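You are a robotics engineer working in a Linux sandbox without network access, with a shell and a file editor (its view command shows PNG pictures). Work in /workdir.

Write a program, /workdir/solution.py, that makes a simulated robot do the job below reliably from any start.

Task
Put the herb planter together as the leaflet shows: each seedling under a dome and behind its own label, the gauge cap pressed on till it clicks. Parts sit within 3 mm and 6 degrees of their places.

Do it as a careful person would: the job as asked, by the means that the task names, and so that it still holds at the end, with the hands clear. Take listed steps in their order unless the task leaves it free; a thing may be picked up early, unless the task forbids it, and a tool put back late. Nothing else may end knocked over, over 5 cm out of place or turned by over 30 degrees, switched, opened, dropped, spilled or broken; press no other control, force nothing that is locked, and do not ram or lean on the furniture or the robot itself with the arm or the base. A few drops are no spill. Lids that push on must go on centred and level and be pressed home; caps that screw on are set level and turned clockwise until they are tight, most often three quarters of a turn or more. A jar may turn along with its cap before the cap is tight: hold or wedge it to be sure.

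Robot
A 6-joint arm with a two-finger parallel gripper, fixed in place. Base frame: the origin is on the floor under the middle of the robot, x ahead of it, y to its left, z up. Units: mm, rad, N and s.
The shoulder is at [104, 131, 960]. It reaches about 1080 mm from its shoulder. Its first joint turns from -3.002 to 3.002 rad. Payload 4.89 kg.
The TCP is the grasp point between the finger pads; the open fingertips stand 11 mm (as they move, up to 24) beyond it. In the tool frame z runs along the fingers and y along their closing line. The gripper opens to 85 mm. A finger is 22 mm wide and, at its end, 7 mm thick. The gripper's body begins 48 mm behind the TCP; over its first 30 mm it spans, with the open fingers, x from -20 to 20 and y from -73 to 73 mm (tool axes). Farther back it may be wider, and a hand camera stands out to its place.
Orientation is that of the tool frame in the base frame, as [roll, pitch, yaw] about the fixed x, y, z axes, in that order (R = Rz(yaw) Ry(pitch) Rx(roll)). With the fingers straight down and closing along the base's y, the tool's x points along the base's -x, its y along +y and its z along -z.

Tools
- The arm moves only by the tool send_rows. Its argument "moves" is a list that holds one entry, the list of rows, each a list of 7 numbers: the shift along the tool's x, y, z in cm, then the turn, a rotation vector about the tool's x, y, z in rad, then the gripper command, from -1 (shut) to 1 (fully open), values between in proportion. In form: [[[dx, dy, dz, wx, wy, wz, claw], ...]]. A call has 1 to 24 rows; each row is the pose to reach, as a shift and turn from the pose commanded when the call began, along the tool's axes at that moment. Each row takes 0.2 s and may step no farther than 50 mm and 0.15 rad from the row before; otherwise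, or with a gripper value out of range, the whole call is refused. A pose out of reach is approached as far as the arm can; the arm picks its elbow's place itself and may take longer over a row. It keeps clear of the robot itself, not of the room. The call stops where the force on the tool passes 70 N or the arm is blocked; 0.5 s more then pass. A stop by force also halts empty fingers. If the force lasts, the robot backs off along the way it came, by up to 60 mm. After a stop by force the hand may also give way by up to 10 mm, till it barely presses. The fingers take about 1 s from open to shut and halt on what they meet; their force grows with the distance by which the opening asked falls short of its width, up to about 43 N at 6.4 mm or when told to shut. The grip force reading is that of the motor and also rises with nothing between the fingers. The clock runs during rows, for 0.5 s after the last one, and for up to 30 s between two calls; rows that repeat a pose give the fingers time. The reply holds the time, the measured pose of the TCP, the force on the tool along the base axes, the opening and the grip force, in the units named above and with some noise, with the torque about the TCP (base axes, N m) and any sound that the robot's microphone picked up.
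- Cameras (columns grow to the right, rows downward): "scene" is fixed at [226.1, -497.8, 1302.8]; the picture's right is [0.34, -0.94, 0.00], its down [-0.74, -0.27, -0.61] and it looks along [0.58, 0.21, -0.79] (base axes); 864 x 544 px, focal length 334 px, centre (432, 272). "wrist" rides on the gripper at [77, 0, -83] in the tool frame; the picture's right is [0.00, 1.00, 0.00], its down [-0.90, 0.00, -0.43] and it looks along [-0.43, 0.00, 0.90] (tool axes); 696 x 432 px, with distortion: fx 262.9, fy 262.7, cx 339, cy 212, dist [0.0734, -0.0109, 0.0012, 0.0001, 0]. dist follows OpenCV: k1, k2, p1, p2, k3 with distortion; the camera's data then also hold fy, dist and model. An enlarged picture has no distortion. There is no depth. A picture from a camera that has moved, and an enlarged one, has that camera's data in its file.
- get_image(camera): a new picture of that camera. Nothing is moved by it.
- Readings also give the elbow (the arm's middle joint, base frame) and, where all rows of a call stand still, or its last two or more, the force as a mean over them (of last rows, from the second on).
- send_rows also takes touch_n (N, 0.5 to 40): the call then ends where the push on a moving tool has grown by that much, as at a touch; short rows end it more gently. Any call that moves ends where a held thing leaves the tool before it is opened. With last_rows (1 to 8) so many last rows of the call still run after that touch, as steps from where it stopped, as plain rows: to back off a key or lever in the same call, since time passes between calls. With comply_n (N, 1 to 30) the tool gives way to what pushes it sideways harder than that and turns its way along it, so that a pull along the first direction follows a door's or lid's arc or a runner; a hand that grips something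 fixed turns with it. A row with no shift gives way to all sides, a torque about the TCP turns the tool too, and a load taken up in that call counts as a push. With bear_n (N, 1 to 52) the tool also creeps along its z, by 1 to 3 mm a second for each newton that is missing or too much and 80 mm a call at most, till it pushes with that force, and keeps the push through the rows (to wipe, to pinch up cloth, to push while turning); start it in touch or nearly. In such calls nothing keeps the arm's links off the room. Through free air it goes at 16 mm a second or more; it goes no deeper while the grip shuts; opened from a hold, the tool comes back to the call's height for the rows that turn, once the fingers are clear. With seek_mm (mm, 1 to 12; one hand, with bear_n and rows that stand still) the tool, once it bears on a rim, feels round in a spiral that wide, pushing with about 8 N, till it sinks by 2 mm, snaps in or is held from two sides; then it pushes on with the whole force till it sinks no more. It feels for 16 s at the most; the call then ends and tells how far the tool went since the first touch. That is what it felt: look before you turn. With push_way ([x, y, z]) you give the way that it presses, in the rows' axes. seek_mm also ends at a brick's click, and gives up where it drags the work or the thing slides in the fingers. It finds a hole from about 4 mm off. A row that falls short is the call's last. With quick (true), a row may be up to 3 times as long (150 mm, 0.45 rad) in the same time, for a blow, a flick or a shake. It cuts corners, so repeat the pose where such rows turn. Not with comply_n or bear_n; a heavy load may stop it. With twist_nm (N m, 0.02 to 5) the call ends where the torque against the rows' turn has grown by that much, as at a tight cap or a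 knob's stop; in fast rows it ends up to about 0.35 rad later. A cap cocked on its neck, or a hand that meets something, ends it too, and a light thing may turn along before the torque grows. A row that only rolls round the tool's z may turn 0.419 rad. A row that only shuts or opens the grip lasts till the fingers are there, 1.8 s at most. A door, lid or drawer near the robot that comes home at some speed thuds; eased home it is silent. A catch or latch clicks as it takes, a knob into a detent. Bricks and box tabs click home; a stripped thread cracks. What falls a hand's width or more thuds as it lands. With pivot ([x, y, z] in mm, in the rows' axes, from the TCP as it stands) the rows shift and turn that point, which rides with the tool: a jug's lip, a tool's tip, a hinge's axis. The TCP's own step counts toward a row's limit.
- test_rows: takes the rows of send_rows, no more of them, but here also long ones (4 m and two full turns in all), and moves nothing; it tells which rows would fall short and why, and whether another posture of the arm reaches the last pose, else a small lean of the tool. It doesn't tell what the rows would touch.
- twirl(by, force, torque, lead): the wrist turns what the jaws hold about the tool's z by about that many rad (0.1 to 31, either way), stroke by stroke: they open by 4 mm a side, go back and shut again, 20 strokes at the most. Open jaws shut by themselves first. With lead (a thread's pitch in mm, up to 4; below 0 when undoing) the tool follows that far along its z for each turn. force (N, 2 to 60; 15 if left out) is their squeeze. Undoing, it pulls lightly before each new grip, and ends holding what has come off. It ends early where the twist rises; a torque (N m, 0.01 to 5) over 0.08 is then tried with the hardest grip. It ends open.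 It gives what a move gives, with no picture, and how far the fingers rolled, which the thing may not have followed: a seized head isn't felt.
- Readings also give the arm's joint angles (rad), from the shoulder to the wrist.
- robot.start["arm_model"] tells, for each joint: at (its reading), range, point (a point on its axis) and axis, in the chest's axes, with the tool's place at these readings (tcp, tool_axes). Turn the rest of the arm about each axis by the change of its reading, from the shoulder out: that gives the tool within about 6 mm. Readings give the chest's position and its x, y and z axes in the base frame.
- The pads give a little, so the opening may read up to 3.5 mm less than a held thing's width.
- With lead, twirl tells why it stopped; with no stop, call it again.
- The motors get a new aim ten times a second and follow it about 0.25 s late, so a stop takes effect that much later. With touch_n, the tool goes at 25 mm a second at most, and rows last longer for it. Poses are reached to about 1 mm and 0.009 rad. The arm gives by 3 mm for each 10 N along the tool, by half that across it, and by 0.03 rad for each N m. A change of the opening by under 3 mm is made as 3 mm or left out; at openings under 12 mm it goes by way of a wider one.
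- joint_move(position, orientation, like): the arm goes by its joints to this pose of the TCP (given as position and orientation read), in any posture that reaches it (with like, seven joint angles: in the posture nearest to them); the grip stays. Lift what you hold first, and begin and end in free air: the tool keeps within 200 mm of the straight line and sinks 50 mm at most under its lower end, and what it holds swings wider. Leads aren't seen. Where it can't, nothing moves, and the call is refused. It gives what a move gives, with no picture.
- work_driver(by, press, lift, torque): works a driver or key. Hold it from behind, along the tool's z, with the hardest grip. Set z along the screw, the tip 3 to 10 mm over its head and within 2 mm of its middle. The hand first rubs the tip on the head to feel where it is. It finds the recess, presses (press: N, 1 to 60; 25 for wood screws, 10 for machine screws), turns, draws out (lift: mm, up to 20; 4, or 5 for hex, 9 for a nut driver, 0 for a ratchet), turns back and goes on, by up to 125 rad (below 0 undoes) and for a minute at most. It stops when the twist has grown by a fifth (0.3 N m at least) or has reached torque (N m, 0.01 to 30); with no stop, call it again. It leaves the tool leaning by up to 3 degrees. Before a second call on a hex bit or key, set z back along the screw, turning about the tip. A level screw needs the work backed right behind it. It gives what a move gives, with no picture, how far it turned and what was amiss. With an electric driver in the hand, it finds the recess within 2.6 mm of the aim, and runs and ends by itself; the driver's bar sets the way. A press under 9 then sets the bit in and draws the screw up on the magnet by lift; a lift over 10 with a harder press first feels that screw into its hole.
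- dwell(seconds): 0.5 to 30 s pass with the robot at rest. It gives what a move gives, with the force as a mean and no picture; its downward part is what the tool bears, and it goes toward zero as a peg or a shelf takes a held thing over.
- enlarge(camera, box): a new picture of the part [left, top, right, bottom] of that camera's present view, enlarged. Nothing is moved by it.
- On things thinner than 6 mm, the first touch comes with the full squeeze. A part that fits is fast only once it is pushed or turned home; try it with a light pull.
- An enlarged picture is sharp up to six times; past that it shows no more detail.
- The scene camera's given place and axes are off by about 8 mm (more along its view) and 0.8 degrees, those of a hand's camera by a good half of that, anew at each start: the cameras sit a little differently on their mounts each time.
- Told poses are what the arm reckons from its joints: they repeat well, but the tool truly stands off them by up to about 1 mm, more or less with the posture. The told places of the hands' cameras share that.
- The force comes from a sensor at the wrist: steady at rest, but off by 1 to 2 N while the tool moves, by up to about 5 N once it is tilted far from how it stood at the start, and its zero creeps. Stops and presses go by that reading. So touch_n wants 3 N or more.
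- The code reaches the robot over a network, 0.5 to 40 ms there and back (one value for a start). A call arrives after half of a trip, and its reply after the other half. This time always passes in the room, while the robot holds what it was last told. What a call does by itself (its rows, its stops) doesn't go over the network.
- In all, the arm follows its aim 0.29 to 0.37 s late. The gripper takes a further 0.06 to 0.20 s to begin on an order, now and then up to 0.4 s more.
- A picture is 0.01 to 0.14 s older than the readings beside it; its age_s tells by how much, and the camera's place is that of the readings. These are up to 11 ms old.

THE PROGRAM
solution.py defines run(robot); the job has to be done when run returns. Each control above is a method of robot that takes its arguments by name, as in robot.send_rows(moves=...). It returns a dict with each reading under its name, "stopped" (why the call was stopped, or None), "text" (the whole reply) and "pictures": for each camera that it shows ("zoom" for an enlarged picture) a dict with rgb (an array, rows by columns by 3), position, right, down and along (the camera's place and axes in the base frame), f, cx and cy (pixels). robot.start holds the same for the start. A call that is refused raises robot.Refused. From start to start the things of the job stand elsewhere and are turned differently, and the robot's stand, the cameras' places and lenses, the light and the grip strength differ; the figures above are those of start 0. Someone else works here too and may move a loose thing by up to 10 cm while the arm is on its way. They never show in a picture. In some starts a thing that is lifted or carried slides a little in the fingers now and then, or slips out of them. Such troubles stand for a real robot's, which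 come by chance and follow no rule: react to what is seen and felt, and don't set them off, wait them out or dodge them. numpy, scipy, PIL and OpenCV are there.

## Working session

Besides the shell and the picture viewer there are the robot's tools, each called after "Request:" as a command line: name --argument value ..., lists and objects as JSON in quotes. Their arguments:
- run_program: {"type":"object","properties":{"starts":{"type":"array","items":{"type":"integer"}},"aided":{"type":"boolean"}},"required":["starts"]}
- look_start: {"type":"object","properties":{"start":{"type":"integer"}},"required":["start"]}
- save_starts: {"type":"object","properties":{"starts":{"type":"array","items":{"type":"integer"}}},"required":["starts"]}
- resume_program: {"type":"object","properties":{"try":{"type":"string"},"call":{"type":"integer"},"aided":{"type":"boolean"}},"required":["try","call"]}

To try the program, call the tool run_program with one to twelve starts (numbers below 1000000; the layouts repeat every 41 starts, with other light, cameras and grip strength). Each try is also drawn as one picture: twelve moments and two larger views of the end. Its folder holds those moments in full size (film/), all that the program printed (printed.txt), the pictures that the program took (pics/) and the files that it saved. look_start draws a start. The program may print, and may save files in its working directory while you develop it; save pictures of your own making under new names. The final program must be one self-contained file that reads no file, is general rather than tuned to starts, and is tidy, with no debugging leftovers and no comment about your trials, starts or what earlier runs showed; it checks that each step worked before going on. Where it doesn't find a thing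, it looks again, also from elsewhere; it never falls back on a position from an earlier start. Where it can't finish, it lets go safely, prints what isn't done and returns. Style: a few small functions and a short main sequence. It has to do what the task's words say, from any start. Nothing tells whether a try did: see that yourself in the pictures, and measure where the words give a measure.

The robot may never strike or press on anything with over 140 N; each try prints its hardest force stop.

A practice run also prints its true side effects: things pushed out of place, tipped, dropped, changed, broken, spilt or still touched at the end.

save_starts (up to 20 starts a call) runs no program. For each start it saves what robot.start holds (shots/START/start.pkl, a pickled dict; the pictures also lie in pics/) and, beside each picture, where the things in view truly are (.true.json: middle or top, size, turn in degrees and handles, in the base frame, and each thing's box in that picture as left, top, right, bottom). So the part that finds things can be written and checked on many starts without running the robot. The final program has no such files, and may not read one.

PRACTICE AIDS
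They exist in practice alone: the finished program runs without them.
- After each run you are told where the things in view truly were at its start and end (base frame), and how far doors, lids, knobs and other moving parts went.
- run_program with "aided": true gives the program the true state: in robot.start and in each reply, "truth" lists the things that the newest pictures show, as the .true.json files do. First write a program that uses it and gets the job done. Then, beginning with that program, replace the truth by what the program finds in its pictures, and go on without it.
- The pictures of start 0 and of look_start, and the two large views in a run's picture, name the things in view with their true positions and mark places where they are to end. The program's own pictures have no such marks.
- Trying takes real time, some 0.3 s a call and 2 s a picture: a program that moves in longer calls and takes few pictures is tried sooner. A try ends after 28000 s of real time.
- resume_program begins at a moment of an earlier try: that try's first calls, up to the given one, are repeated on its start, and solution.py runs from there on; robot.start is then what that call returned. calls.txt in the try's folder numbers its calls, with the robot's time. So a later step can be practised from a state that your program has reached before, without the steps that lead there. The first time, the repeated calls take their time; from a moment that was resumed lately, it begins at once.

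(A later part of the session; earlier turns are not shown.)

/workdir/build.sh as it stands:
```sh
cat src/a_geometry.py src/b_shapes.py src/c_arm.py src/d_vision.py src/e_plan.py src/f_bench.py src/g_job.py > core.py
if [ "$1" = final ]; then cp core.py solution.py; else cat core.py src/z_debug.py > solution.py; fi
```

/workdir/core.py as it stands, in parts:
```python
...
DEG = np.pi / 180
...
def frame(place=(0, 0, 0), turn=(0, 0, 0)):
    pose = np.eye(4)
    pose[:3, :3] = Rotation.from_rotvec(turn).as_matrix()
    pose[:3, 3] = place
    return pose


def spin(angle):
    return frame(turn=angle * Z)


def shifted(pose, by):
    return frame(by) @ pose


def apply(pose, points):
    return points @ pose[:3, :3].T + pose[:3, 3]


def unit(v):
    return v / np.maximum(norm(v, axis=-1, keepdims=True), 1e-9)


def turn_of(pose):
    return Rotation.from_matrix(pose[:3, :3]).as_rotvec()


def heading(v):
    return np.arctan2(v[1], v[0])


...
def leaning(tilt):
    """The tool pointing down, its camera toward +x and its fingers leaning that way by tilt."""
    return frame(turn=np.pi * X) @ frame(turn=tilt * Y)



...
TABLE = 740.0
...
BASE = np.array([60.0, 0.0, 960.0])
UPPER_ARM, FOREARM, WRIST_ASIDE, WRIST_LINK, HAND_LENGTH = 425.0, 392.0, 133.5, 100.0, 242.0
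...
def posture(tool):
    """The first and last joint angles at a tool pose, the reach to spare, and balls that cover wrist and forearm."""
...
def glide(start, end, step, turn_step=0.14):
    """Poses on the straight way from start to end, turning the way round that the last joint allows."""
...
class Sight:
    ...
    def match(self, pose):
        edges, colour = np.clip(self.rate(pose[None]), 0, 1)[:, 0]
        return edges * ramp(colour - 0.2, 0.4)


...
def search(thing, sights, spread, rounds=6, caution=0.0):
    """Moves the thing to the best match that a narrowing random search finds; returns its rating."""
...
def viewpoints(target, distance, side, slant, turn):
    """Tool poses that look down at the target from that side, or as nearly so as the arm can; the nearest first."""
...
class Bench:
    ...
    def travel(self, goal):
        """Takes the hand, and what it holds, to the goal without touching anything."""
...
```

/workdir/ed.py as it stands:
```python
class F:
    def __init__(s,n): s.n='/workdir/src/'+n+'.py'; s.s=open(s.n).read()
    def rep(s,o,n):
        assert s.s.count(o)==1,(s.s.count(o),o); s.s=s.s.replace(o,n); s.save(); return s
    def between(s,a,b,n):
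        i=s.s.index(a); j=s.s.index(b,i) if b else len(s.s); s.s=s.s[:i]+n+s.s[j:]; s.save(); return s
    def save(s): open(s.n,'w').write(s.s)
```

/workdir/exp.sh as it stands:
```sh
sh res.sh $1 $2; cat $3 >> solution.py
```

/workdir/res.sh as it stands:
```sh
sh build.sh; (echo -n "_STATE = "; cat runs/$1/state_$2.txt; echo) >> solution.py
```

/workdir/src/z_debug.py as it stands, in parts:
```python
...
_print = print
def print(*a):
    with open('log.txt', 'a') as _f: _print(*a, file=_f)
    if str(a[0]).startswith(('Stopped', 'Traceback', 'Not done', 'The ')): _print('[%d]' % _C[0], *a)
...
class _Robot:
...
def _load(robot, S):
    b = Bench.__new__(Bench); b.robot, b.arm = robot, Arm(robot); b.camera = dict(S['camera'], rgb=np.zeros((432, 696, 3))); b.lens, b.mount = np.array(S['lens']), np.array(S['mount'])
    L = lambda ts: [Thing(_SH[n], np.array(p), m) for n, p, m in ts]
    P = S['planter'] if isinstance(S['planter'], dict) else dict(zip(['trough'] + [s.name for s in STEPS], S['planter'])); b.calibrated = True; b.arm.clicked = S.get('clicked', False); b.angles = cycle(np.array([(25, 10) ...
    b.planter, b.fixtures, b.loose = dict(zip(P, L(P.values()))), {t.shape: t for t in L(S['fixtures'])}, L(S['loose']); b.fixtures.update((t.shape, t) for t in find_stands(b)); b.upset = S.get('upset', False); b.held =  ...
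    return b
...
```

View /workdir/tmp/s.png

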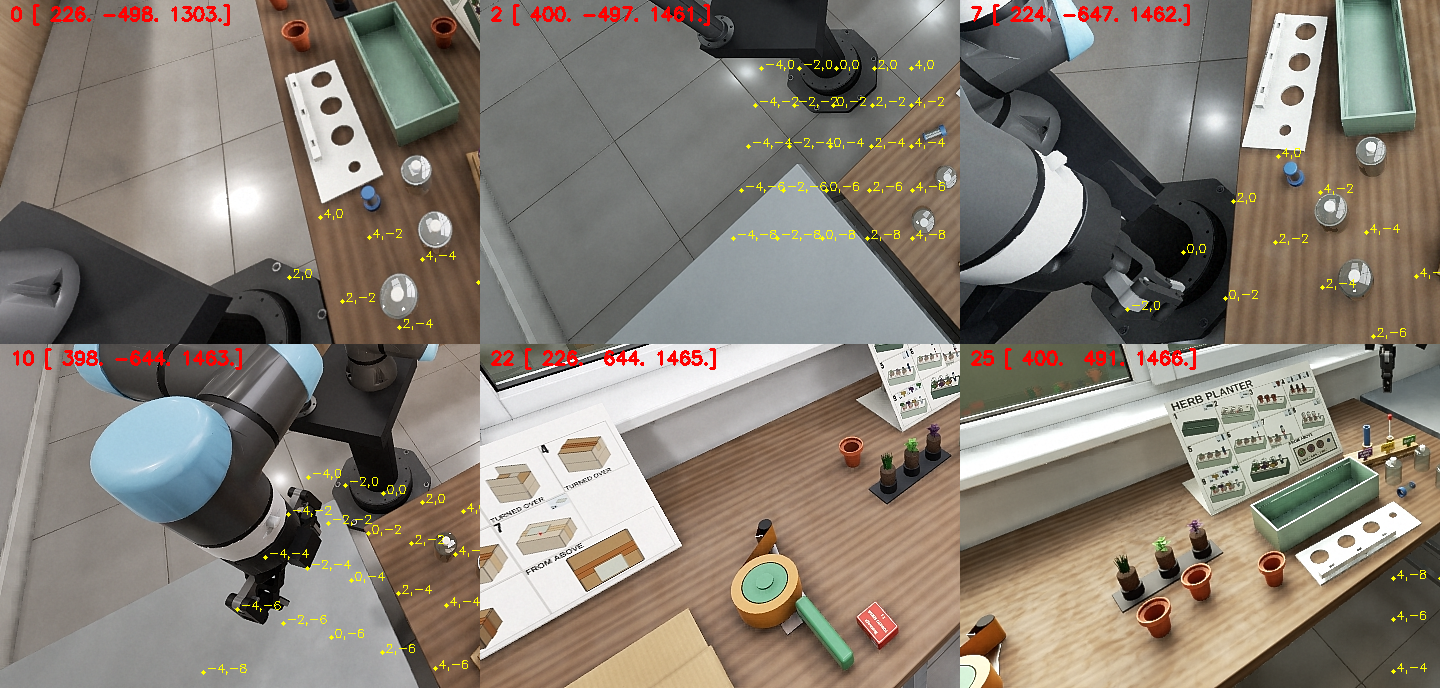

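```bash
cd /workdir && cat > tmp/e1.py <<'EOF'
def run(robot):
    b = _load(_Robot(robot), _STATE); arm = b.arm
    def test(T):
        poses = glide(arm.aim, shifted(T, 150 * Z), 200, 0.5) + [T]
        rows = [[*map(float, s[:3, 3] / 10), *map(float, turn_of(s)), 0.] for s in (inv(arm.aim) @ p for p in poses)]
        t = robot.test_rows(moves=[rows])['text']
        m = re.findall(r'row %d: ([^)]*?rad)' % len(rows), t)
        return (m[0].replace('the arm would meet', '') if m else 'ok' if 'short' not in t else 'way') , t
    z = unit(np.array([89.7, 13.8, -41.9])); x = unit(np.array([40.7, 10.7, 90.7])); T = np.eye(4); T[:3, :3] = np.column_stack([unit(np.cross(np.cross(z, x), z)), unit(np.cross(z, x)), z]); T[:3, 3] = 152.8, -570.8, 815
    _print(test(T)[1][:700])
    for a in -30, -15, 0, 10, 20, 30, 45, 70:
        P = frame(BASE) @ spin(a * DEG) @ frame(-BASE) @ T
        _print(a, [test(shifted(P, h * Z))[0] for h in (-40, 0, 80, 160)])
    for r in -60, -30, 30, 60: _print('roll', r, test(T @ spin(r * DEG))[0])
    for r in -30, -15, 15, 30: _print('yaw', r, test(frame(T[:3, 3]) @ spin(r * DEG) @ frame(-T[:3, 3]) @ T)[0])
EOF
sh exp.sh 063_start7 503 tmp/e1.py; python -c "import solution"
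```

```text
(no output)
```

Request:
resume_program --try "063_start7" --call 503 --aided true

```text
start 7: the program ran to its end; ended at 898 s after 41 calls; force stops 0; side effects: none; picture: runs/066_start7/film.png
truly, at the start (base frame, mm): planter deck middle [436.0, -224.0, 750.0], turned -145.0 degrees; planter pot middle [682.0, -130.0, 769.0], turned 168.0 degrees; basil seedling middle [833.0, -213.0, 791.0], turned -141.0 degrees; basil label middle [378.0, -636.0, 774.0], turned -161.0 degrees; seedling dome middle [407.0, -452.0, 777.0], turned -155.0 degrees; planter pot middle [638.0, -24.0, 769.0], turned 138.0 degrees; purple basil seedling middle [777.0, -258.0, 791.0], turned -141.0 degrees; purple basil label middle [520.0, -588.0, 774.0], turned -161.0 degrees; seedling dome middle [302.0, -465.0, 777.0], turned -136.0 degrees; planter pot middle [819.0, -27.0, 769.0], turned 67.0 degrees; chive seedling middle [889.0, -167.0, 794.0], turned -141.0 degrees; chive label middle [449.0, -612.0, 774.0], turned -161.0 degrees; seedling dome middle [256.0, -553.0, 777.0], turned -128.0 degrees; gauge tube middle [505.0, -652.0, 794.0], turned -161.0 degrees; gauge float middle [430.0, -678.0, 803.0], turned -161.0 degrees; gauge cap middle [308.0, -373.0, 767.0], turned -142.0 degrees
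truly, at the end (base frame, mm): planter deck middle [562.0, -321.0, 808.0], turned -135.0 degrees; planter pot middle [645.0, -257.0, 786.0], turned -167.0 degrees; basil seedling middle [646.0, -257.0, 807.0], turned -154.0 degrees; basil label middle [378.0, -636.0, 774.0], turned -161.0 degrees; seedling dome middle [645.0, -257.0, 844.0], turned -123.0 degrees; planter pot middle [594.0, -307.0, 786.0], turned 73.0 degrees; purple basil seedling middle [595.0, -307.0, 807.0], turned -153.0 degrees; purple basil label middle [520.0, -588.0, 774.0], turned -161.0 degrees; seedling dome middle [594.0, -308.0, 844.0], turned -102.0 degrees; planter pot middle [544.0, -359.0, 786.0], turned 1.0 degrees; chive seedling middle [545.0, -358.0, 810.0], turned -166.0 degrees; chive label middle [449.0, -612.0, 774.0], turned -161.0 degrees; seedling dome middle [207.0, -563.0, 764.0], turned -80.0 degrees; gauge tube middle [498.0, -407.0, 790.0], turned -135.0 degrees; gauge float middle [497.0, -408.0, 804.0], turned -149.0 degrees; gauge cap middle [498.0, -407.0, 853.0], turned -92.0 degrees
would fall short: row 5, 6 (row 5: the arm would meet the robot's body; short by 5.0 mm and 0.227 rad; another posture of the arm reaches the last pose)
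-30 ['way', 'way', 'way', 'way']
-15 ['way', 'way', 'way', 'way']
0 ['way', 'way', 'way', 'way']
10 ['ok', 'ok', 'ok', 'ok']
20 ['ok', 'ok', 'ok', 'ok']
30 ['ok', 'ok', 'ok', 'ok']
45 ['ok', 'ok', 'ok', 'ok']
70 ['ok', 'ok', 'ok', 'ok']
roll -60 way
roll -30 way
roll 30 way
roll 60 way
yaw -30 way
yaw -15 way
yaw 15 ok
yaw 30 ok
```

```bash
cd /workdir && cat > tmp/e1.py <<'EOF'
def run(robot):
    b = _load(_Robot(robot), _STATE); arm = b.arm
    for side in -1, 1:
      for z in 800, 1050:
        out = []
        for r in 350, 450, 600, 750:
            P = [frame(BASE * (1, 1, 0)) @ spin(a * DEG) @ frame((r, 0, z)) @ leaning(0) for a in [-30, 0, *(side * np.arange(40, 145, 5))]]
            rows = [[*map(float, s[:3, 3] / 10), *map(float, turn_of(s)), 0.] for s in (inv(arm.aim) @ p for p in P)]
            try: t = robot.test_rows(moves=[rows])['text']
            except robot.Refused as e: out.append(str(e)[:60]); continue
            m = re.search(r'short: row (\d+).*?: (.*?);', t)
            out.append('%d: row %s swing %.2f %s' % (r, m.group(1), posture(P[int(m.group(1)) - 1]).swing, m.group(2)[-14:]) if m else '%d ok to %.2f' % (r, posture(P[-1]).swing))
        _print(side, z, out)
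    z = unit(np.array([89.7, 13.8, -41.9])); x = unit(np.array([40.7, 10.7, 90.7])); T = np.eye(4); T[:3, :3] = np.column_stack([unit(np.cross(np.cross(z, x), z)), unit(np.cross(z, x)), z]); T[:3, 3] = 152.8, -570.8, 815
    _print(posture(T).swing)
EOF
sh exp.sh 063_start7 503 tmp/e1.py; python -c "import solution"
```

```text
(no output)
```

Request:
resume_program --try "063_start7" --call 503 --aided true

```text
start 7: the program ran to its end; ended at 898 s after 16 calls; force stops 0; side effects: none; picture: runs/067_start7/film.png
truly, at the start (base frame, mm): planter deck middle [436.0, -224.0, 750.0], turned -145.0 degrees; planter pot middle [682.0, -130.0, 769.0], turned 168.0 degrees; basil seedling middle [833.0, -213.0, 791.0], turned -141.0 degrees; basil label middle [378.0, -636.0, 774.0], turned -161.0 degrees; seedling dome middle [407.0, -452.0, 777.0], turned -155.0 degrees; planter pot middle [638.0, -24.0, 769.0], turned 138.0 degrees; purple basil seedling middle [777.0, -258.0, 791.0], turned -141.0 degrees; purple basil label middle [520.0, -588.0, 774.0], turned -161.0 degrees; seedling dome middle [302.0, -465.0, 777.0], turned -136.0 degrees; planter pot middle [819.0, -27.0, 769.0], turned 67.0 degrees; chive seedling middle [889.0, -167.0, 794.0], turned -141.0 degrees; chive label middle [449.0, -612.0, 774.0], turned -161.0 degrees; seedling dome middle [256.0, -553.0, 777.0], turned -128.0 degrees; gauge tube middle [505.0, -652.0, 794.0], turned -161.0 degrees; gauge float middle [430.0, -678.0, 803.0], turned -161.0 degrees; gauge cap middle [308.0, -373.0, 767.0], turned -142.0 degrees
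truly, at the end (base frame, mm): planter deck middle [562.0, -321.0, 808.0], turned -135.0 degrees; planter pot middle [645.0, -257.0, 786.0], turned -167.0 degrees; basil seedling middle [646.0, -257.0, 807.0], turned -154.0 degrees; basil label middle [378.0, -636.0, 774.0], turned -161.0 degrees; seedling dome middle [645.0, -257.0, 844.0], turned -123.0 degrees; planter pot middle [594.0, -307.0, 786.0], turned 73.0 degrees; purple basil seedling middle [595.0, -307.0, 807.0], turned -153.0 degrees; purple basil label middle [520.0, -588.0, 774.0], turned -161.0 degrees; seedling dome middle [594.0, -308.0, 844.0], turned -102.0 degrees; planter pot middle [544.0, -359.0, 786.0], turned 1.0 degrees; chive seedling middle [545.0, -358.0, 810.0], turned -166.0 degrees; chive label middle [449.0, -612.0, 774.0], turned -161.0 degrees; seedling dome middle [207.0, -563.0, 764.0], turned -80.0 degrees; gauge tube middle [498.0, -407.0, 790.0], turned -135.0 degrees; gauge float middle [497.0, -408.0, 804.0], turned -149.0 degrees; gauge cap middle [498.0, -407.0, 853.0], turned -92.0 degrees
-1 800 ['350: row 4 swing -1.18  the shoulder)', '450: row 4 swing -1.09  the shoulder)', '600: row 4 swing -1.01  the shoulder)', '750: row 4 swing -0.96  the shoulder)']
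-1 1050 ['350: row 4 swing -1.18  the shoulder)', '450: row 4 swing -1.09  the shoulder)', '600: row 4 swing -1.01  the shoulder)', '750: row 4 swing -0.96  the shoulder)']
1 800 ['350 ok to 2.05', '450 ok to 2.14', "600: row 23 swing 2.22 e robot's body", "750: row 22 swing 2.18 e robot's body"]
1 1050 ["350: row 7 swing 0.66 e robot's body", "450: row 18 swing 1.71 e robot's body", "600: row 23 swing 2.22 e robot's body", "750: row 23 swing 2.26 e robot's body"]
-1.9919228959836144
```

```bash
cd /workdir && cat > tmp/e1.py <<'EOF'
def run(robot):
    b = _load(_Robot(robot), _STATE); arm = b.arm
    at = lambda a, r, z: frame(BASE * (1, 1, 0)) @ spin(a * DEG) @ frame((r, 0, z)) @ leaning(0)
    b.travel(at(-50, 520, 1100))
    for z in 800, 950, 1100:
        out = []
        for r in 350, 450, 600, 750:
            P = [at(a, r, z) for a in -np.arange(50, 143, 4)]
            rows = [[*map(float, s[:3, 3] / 10), *map(float, turn_of(s)), 0.] for s in (inv(arm.aim) @ p for p in P)]
            try: t = robot.test_rows(moves=[rows])['text']
            except robot.Refused as e: out.append(str(e)[:60]); continue
            m = re.search(r'short: row (\d+).*?: (.*?);', t)
            out.append('%d: row %s swing %.2f %s' % (r, m.group(1), posture(P[int(m.group(1)) - 1]).swing, m.group(2)[-14:]) if m else '%d ok to %.2f' % (r, posture(P[-1]).swing))
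        _print(z, out)
EOF
sh exp.sh 063_start7 503 tmp/e1.py; python -c "import solution"
```

```text
(no output)
```

Request:
resume_program --try "063_start7" --call 503 --aided true

```text
start 7: the program ran to its end; ended at 904 s after 14 calls; force stops 0; side effects: none; picture: runs/068_start7/film.png
truly, at the start (base frame, mm): planter deck middle [436.0, -224.0, 750.0], turned -145.0 degrees; planter pot middle [682.0, -130.0, 769.0], turned 168.0 degrees; basil seedling middle [833.0, -213.0, 791.0], turned -141.0 degrees; basil label middle [378.0, -636.0, 774.0], turned -161.0 degrees; seedling dome middle [407.0, -452.0, 777.0], turned -155.0 degrees; planter pot middle [638.0, -24.0, 769.0], turned 138.0 degrees; purple basil seedling middle [777.0, -258.0, 791.0], turned -141.0 degrees; purple basil label middle [520.0, -588.0, 774.0], turned -161.0 degrees; seedling dome middle [302.0, -465.0, 777.0], turned -136.0 degrees; planter pot middle [819.0, -27.0, 769.0], turned 67.0 degrees; chive seedling middle [889.0, -167.0, 794.0], turned -141.0 degrees; chive label middle [449.0, -612.0, 774.0], turned -161.0 degrees; seedling dome middle [256.0, -553.0, 777.0], turned -128.0 degrees; gauge tube middle [505.0, -652.0, 794.0], turned -161.0 degrees; gauge float middle [430.0, -678.0, 803.0], turned -161.0 degrees; gauge cap middle [308.0, -373.0, 767.0], turned -142.0 degrees
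truly, at the end (base frame, mm): planter deck middle [562.0, -321.0, 808.0], turned -135.0 degrees; planter pot middle [645.0, -257.0, 786.0], turned -167.0 degrees; basil seedling middle [646.0, -257.0, 807.0], turned -154.0 degrees; basil label middle [378.0, -636.0, 774.0], turned -161.0 degrees; seedling dome middle [645.0, -257.0, 844.0], turned -123.0 degrees; planter pot middle [594.0, -307.0, 786.0], turned 73.0 degrees; purple basil seedling middle [595.0, -307.0, 807.0], turned -153.0 degrees; purple basil label middle [520.0, -588.0, 774.0], turned -161.0 degrees; seedling dome middle [594.0, -308.0, 844.0], turned -102.0 degrees; planter pot middle [544.0, -359.0, 786.0], turned 1.0 degrees; chive seedling middle [545.0, -358.0, 810.0], turned -166.0 degrees; chive label middle [449.0, -612.0, 774.0], turned -161.0 degrees; seedling dome middle [207.0, -563.0, 764.0], turned -80.0 degrees; gauge tube middle [498.0, -407.0, 790.0], turned -135.0 degrees; gauge float middle [497.0, -408.0, 804.0], turned -149.0 degrees; gauge cap middle [498.0, -407.0, 853.0], turned -92.0 degrees
800 ["350: row 10 swing -1.89 e robot's body", "450: row 13 swing -2.01 e robot's body", "600: row 14 swing -2.00 e robot's body", "750: row 17 swing -2.17 e robot's body"]
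950 ["350: row 10 swing -1.89 e robot's body", "450: row 13 swing -2.01 e robot's body", "600: row 13 swing -1.93 e robot's body", "750: row 15 swing -2.03 e robot's body"]
1100 ["350: row 10 swing -1.89 e robot's body", "450: row 13 swing -2.01 e robot's body", "600: row 14 swing -2.00 e robot's body", "750: row 15 swing -2.03 e robot's body"]
```

```bash
cd /workdir && cat > tmp/p1.py <<'EOF'
from ed import F
F('c_arm').rep('''    spare = min(span - 234, UPPER_ARM + FOREARM - span, 200 * (2.96 - abs(roll)), 200 * (0.93 - abs(along @ aside)))
''', '''    angles_left = 1.88 - abs(swing), 2.96 - abs(roll), 0.93 - abs(along @ aside)
    spare = min(span - 234, UPPER_ARM + FOREARM - span, 200 * min(angles_left))
''')
EOF
python tmp/p1.py; sh build.sh; cat > tmp/t1.py <<'EOF'
from core import *
import itertools
for (x,y,yaw) in ((500,-370,-135),(560,-320,-135),(600,-425,-135),(630,-460,-135),(545,-300,-135),(670,-130,-90),(740,-350,-135)):
    T=frame((x,y,TABLE),yaw*DEG*Z); out=[]
    for aside,slant in np.array([(0,20),(25,10),(-25,28)])*DEG:
        n=0; sw=[]
        for sy in (-150,30,210):
            for sx in (380,120,-140,-400):
                t=next(viewpoints(apply(T,np.array((sx,sy,30.))),410,heading(-T[:3,1])+aside,slant,-aside),None)
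                if t is None: n+=1
                else: sw.append(posture(t).swing)
        out.append((n,round(min(sw),2)))
    print(x,y,out)
EOF
python tmp/t1.py
```

```text
500 -370 [(0, np.float64(-1.85)), (0, np.float64(-1.72)), (0, np.float64(-1.81))]
560 -320 [(0, np.float64(-1.74)), (0, np.float64(-1.61)), (0, np.float64(-1.65))]
600 -425 [(0, np.float64(-1.63)), (0, np.float64(-1.54)), (0, np.float64(-1.53))]
630 -460 [(0, np.float64(-1.57)), (0, np.float64(-1.5)), (0, np.float64(-1.47))]
545 -300 [(0, np.float64(-1.78)), (0, np.float64(-1.65)), (0, np.float64(-1.71))]
670 -130 [(0, np.float64(-1.15)), (0, np.float64(-1.04)), (0, np.float64(-1.15))]
740 -350 [(0, np.float64(-1.34)), (0, np.float64(-1.3)), (0, np.float64(-1.16))]
```

```bash
cd /workdir && grep -n -A60 "PLACE chive seedling" runs/063_start2/log.txt | grep -v "  > " | head -42 | cut -c1-200; grep -n -B6 "pot is not where" runs/063_start1/log.txt | cut -c1-160
```

```text
167:PLACE chive seedling call 379 t 735.2
168-   examine chive seedling [1043.6 -142.7  792. ] m0.61 -> [1043.9 -142.5  791.6] tilt 0 m0.61 #46 18s ERR [-0.1  0.5] -0.4 tilt 0
169-   track chive seedling [1044.1 -142.4  744.6]  moved [-0.1  0.2  0. ] m0.55 #47  ERR [-0.2  0.7] -0.4 tilt 0
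170-   track chive seedling [1044.  -142.5  744.6]  moved [-0.1 -0.1  0. ] m0.55 #48  ERR [-0.3  0.6] -0.4 tilt 0
171-   tilt -25 roll 0.07 w 30.4 f 0.8
172-  INSERT call 400
173-      DROP injected chive seedling 100 call 400
174-      [401] heard: thud
175-   hold foot(tool) [-19.   0.] [0. 0. 0.] turn [0. 0. 0.] m0.55 w 30.4 #49 FAIL ERR [-51.  -48.5] 59.9 tilt 0
176-   TROUBLE the chive seedling is not seen in the fingers
177-Stopped short, as the chive seedling is not seen in the fingers.
178-   strays chive seedling call 439 14s [805. -90. 754.]/0.30 [ 685. -145.  876.]/0.00 [ 772. -126.  802.]/0.03 [ 775. -120.  809.]/0.01 [809. -66. 806.]/0.02 [1009.  189.  804.]/0.10
179-   examine chive seedling [805.2 -90.3 754.4] m0.30 -> [805.3 -90.6 755.6] tilt 92 m0.42 #50 26s ERR [0.3 2.4] 22.2 tilt 91
180-survey 71s mount [-5.6 -5.  -2.7] [ 4.9 -5.4 -2. ] wb [103.   99.   98.1]
192:PLACE chive seedling call 447 t 844.7
193-   examine chive seedling [805.3 -90.6 755.6] m0.42 -> [805.4 -90.6 755.4] tilt 92 m0.44 #51 20s ERR [0.4 2.4] 22.0 tilt 91
194-   track chive seedling [810.  -43.8 757. ]  moved [-1.8  0.3  0. ] m0.45 #52  ERR [-0.3  2.6] 22.0 tilt 91
195-   track chive seedling [810.4 -44.  757. ]  moved [ 0.4 -0.2  0. ] m0.42 #53  ERR [0.4 2.3] 22.0 tilt 91
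196-   tilt -60 roll 1.13 w 30.4 f 0.1
197-  INSERT call 468
198-      [469] stop: row 1: the held thing left the tool; the [ 804.1 -110.8  846.6] [0.7, -1.5, 0.8] 30.4
199-   hold foot(tool) [30.  0.] [-6.3  0.6  6.9] turn [-0.5 -9.  -0. ] m0.00 w 30.4 #54  ERR [-49.6 -49.3] 61.0 tilt 0
200-   track pot [ 719.3 -394.8  757. ]  moved [-0.6  0.7  0. ] m0.79 #55  ERR [-0.6  1.1] 0.0 tilt 0
201-   in at [ 0.2 -0.3 10.7] seat [ 719.3 -394.8  761. ] [-1.0, -0.8, 1.9]
202-   track chive seedling [ 719.3 -394.8  761. ]  moved [0. 0. 0.] m0.02 #56 FAIL ERR [-51.8 -47.7] 0.0 tilt 0
203-Stopped short, as the chive seedling is not where it was.
204-   strays chive seedling call 504 24s [ 807. -116.  755.]/0.36 [ 687. -150.  843.]/0.00 [ 733. -126.  864.]/0.00 [ 764. -176.  815.]/0.02 [ 718. -384.  837.]/0.00 [ 711. -212.  859.]/0.00
205-   examine chive seedling [ 807.1 -115.6  755.1] m0.36 -> [ 806.4 -114.9  756.3] tilt 87 m0.46 #57 32s ERR [1.4 3.1] 22.6 tilt 85
206-survey 89s mount [-5.6 -5.  -2.7] [ 4.9 -5.4 -2. ] wb [103.   99.   98.1]
218:PLACE chive seedling call 512 t 959.4
219-   examine chive seedling [ 806.4 -114.9  756.3] m0.46 -> [ 806.5 -114.9  756.2] tilt 86 m0.48 #58 13s ERR [1.5 3.1] 21.9 tilt 85
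220-   track chive seedling [814.7 -69.1 752.9]  moved [-0.  -0.4  0. ] m0.42 #59  ERR [1.7 2.7] 21.9 tilt 85
221-   track chive seedling [814.8 -69.1 752.9]  moved [0.1 0.1 0. ] m0.33 #60  ERR [2.1 2.7] 21.9 tilt 85
222-      [533] stop: row 5: the held thing left the tool; the [ 802.9 -134.6  821.1] [1.2, -1.3, 0.6] 30.4
223-   tilt -55 roll 1.15 w 30.4 f 0.1
224-  INSERT call 534
225-   hold foot(tool) [25.  0.] [-8.4 -0.6  4. ] turn [ 0.3 -7.5 -0.3] m0.00 w 30.4 #61  ERR [-49.9 -48.9] 64.2 tilt 0
226-   track pot [ 719.5 -394.9  757. ]  moved [ 0.2 -0.   0. ] m0.84 #62  ERR [-0.4  1. ] 0.0 tilt 0
227-   in at [ 0.4  0.3 11.2] seat [ 719.5 -394.9  761. ] [-1.4, -1.3, 2.7]
228-   track chive seedling [ 719.5 -394.9  761. ]  moved [0. 0. 0.] m0.03 #63 FAIL ERR [-51.5 -48.8] 0.0 tilt 0
229-Stopped short, as the chive seedling is not where it was.
230-   strays chive seedling call 569 19s [ 804. -133.  755.]/0.47 [ 676. -209.  865.]/0.00 [ 732. -154.  863.]/0.00 [ 769. -213.  838.]/0.01 [ 775. -203.  787.]/0.07 [ 653. -425.  808.]/0.03
97-   in at [ 0.3 -0.2  1.5] seat [ 715.9 -256.7  757. ] [0.2, 0.5, 0.3]
98-   track pot [ 715.1 -257.5  757. ]  moved [-0.8 -0.8  0. ] m0.78 #20  ERR [-0.7  0.5] 0.0 tilt 0
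99-PLACE middle pot call 219 t 481.8
100-   examine pot [ 961.4 -139.5  769. ] m0.73 -> [ 961.6 -139.4  769. ] tilt 0 m0.78 #21 18s ERR [-0.4  0.6] 0.1 tilt 0
101-   track pot [ 961.3 -139.5  740.1]  moved [-0.4  0.1  0. ] m0.77 #22  ERR [-0.7  0.6] 0.1 tilt 0
102-   track pot [ 961.3 -139.5  740.1]  moved [0. 0. 0.] m0.00 #23 FAIL ERR [-48.7 -63.4] 0.1 tilt 0
103:Stopped short, as the pot is not where it was.
```

```bash
cd /workdir && python - <<'EOF'
import glob,re,numpy as np
held=[];lost=[];left=[0,0]
for f in sorted(glob.glob('runs/0[56]*/log.txt')):
    L=list(open(f)); msg=False
    for i,l in enumerate(L):
        if l.startswith('PLACE'): msg=False
        if 'left the tool' in l: msg=True
        m=re.match(r'   hold foot\(tool\) \[ *(\S+) +(\S+) *\] \[.*ERR \[ *(\S+) +(\S+) *\]',l)
        if m:
            e,c,x,y=map(float,m.groups()); ok=np.hypot(x,y)<12
            (held if ok else lost).append((e,c,msg))
held=np.array(held); print(len(held),'msg while held',held[:,2].sum()); print(sorted(held[:,:2].tolist(),key=sum)[:14]); print(sorted(held[:,:2].tolist(),key=lambda t:t[1])[:14]); print('lost',lost)
EOF
```

```text
132 msg while held 34.0
[[16.0, 9.0], [16.0, 16.0], [24.0, 10.0], [38.0, 1.0], [33.0, 6.0], [32.0, 9.0], [24.0, 22.0], [25.0, 22.0], [41.0, 7.0], [44.0, 5.0], [29.0, 21.0], [27.0, 23.0], [39.0, 11.0], [30.0, 22.0]]
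[[53.0, 0.0], [38.0, 1.0], [44.0, 5.0], [33.0, 6.0], [41.0, 7.0], [32.0, 9.0], [16.0, 9.0], [47.0, 9.0], [46.0, 10.0], [24.0, 10.0], [39.0, 11.0], [42.0, 13.0], [41.0, 14.0], [16.0, 16.0]]
lost [(0.0, 0.0, True), (-1.0, 0.0, True), (-5.0, 0.0, True), (-1.0, 0.0, False), (-14.0, 0.0, True), (-3.0, 0.0, False), (-8.0, 20.0, False), (-3.0, 0.0, True), (0.0, 0.0, False), (-5.0, 0.0, False), (-7.0, 0.0, False), (-5.0, 5.0, False), (-19.0, 0.0, False), (30.0, 0.0, True), (25.0, 0.0, True)]
```

```bash
cd /workdir && ls && wc -l src/*.py && mkdir -p tmp/src_v12 && cp src/*.py tmp/src_v12/ && cat build.sh && ls runs | tail -20
```

```text
build.sh
core.py
data.py
drops.py
dump.py
ed.py
exp.sh
fake.py
fuzz.py
g1.py
g2.py
g3.py
g4.py
geo.py
hard.py
lib0.py
lib1.py
lib2.py
mkdrops.py
mont.py
off.py
off2.py
off3.py
p1.py
pics
rec.sh
res.sh
runs
sheet.py
shots
solution.py
src
start0
t1.py
t2.py
tmp
vt.py
vt2.py
vt3.py
vt4.py
vt5.py
vt6.py
   74 src/a_geometry.py
  265 src/b_shapes.py
  106 src/c_arm.py
   56 src/collect.py
  333 src/d_vision.py
  133 src/e_plan.py
  265 src/f_bench.py
  363 src/g_job.py
  170 src/z_debug.py
 1765 total
cat src/a_geometry.py src/b_shapes.py src/c_arm.py src/d_vision.py src/e_plan.py src/f_bench.py src/g_job.py > core.py
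if [ "$1" = final ]; then cp core.py solution.py; else cat core.py src/z_debug.py > solution.py; fi
060_start62
061_start62
062_start62
063_start1
063_start10
063_start12
063_start14
063_start2
063_start6
063_start62
063_start69
063_start7
063_start82
063_start85
063_start90
064_start90
065_start7
066_start7
067_start7
068_start7
```

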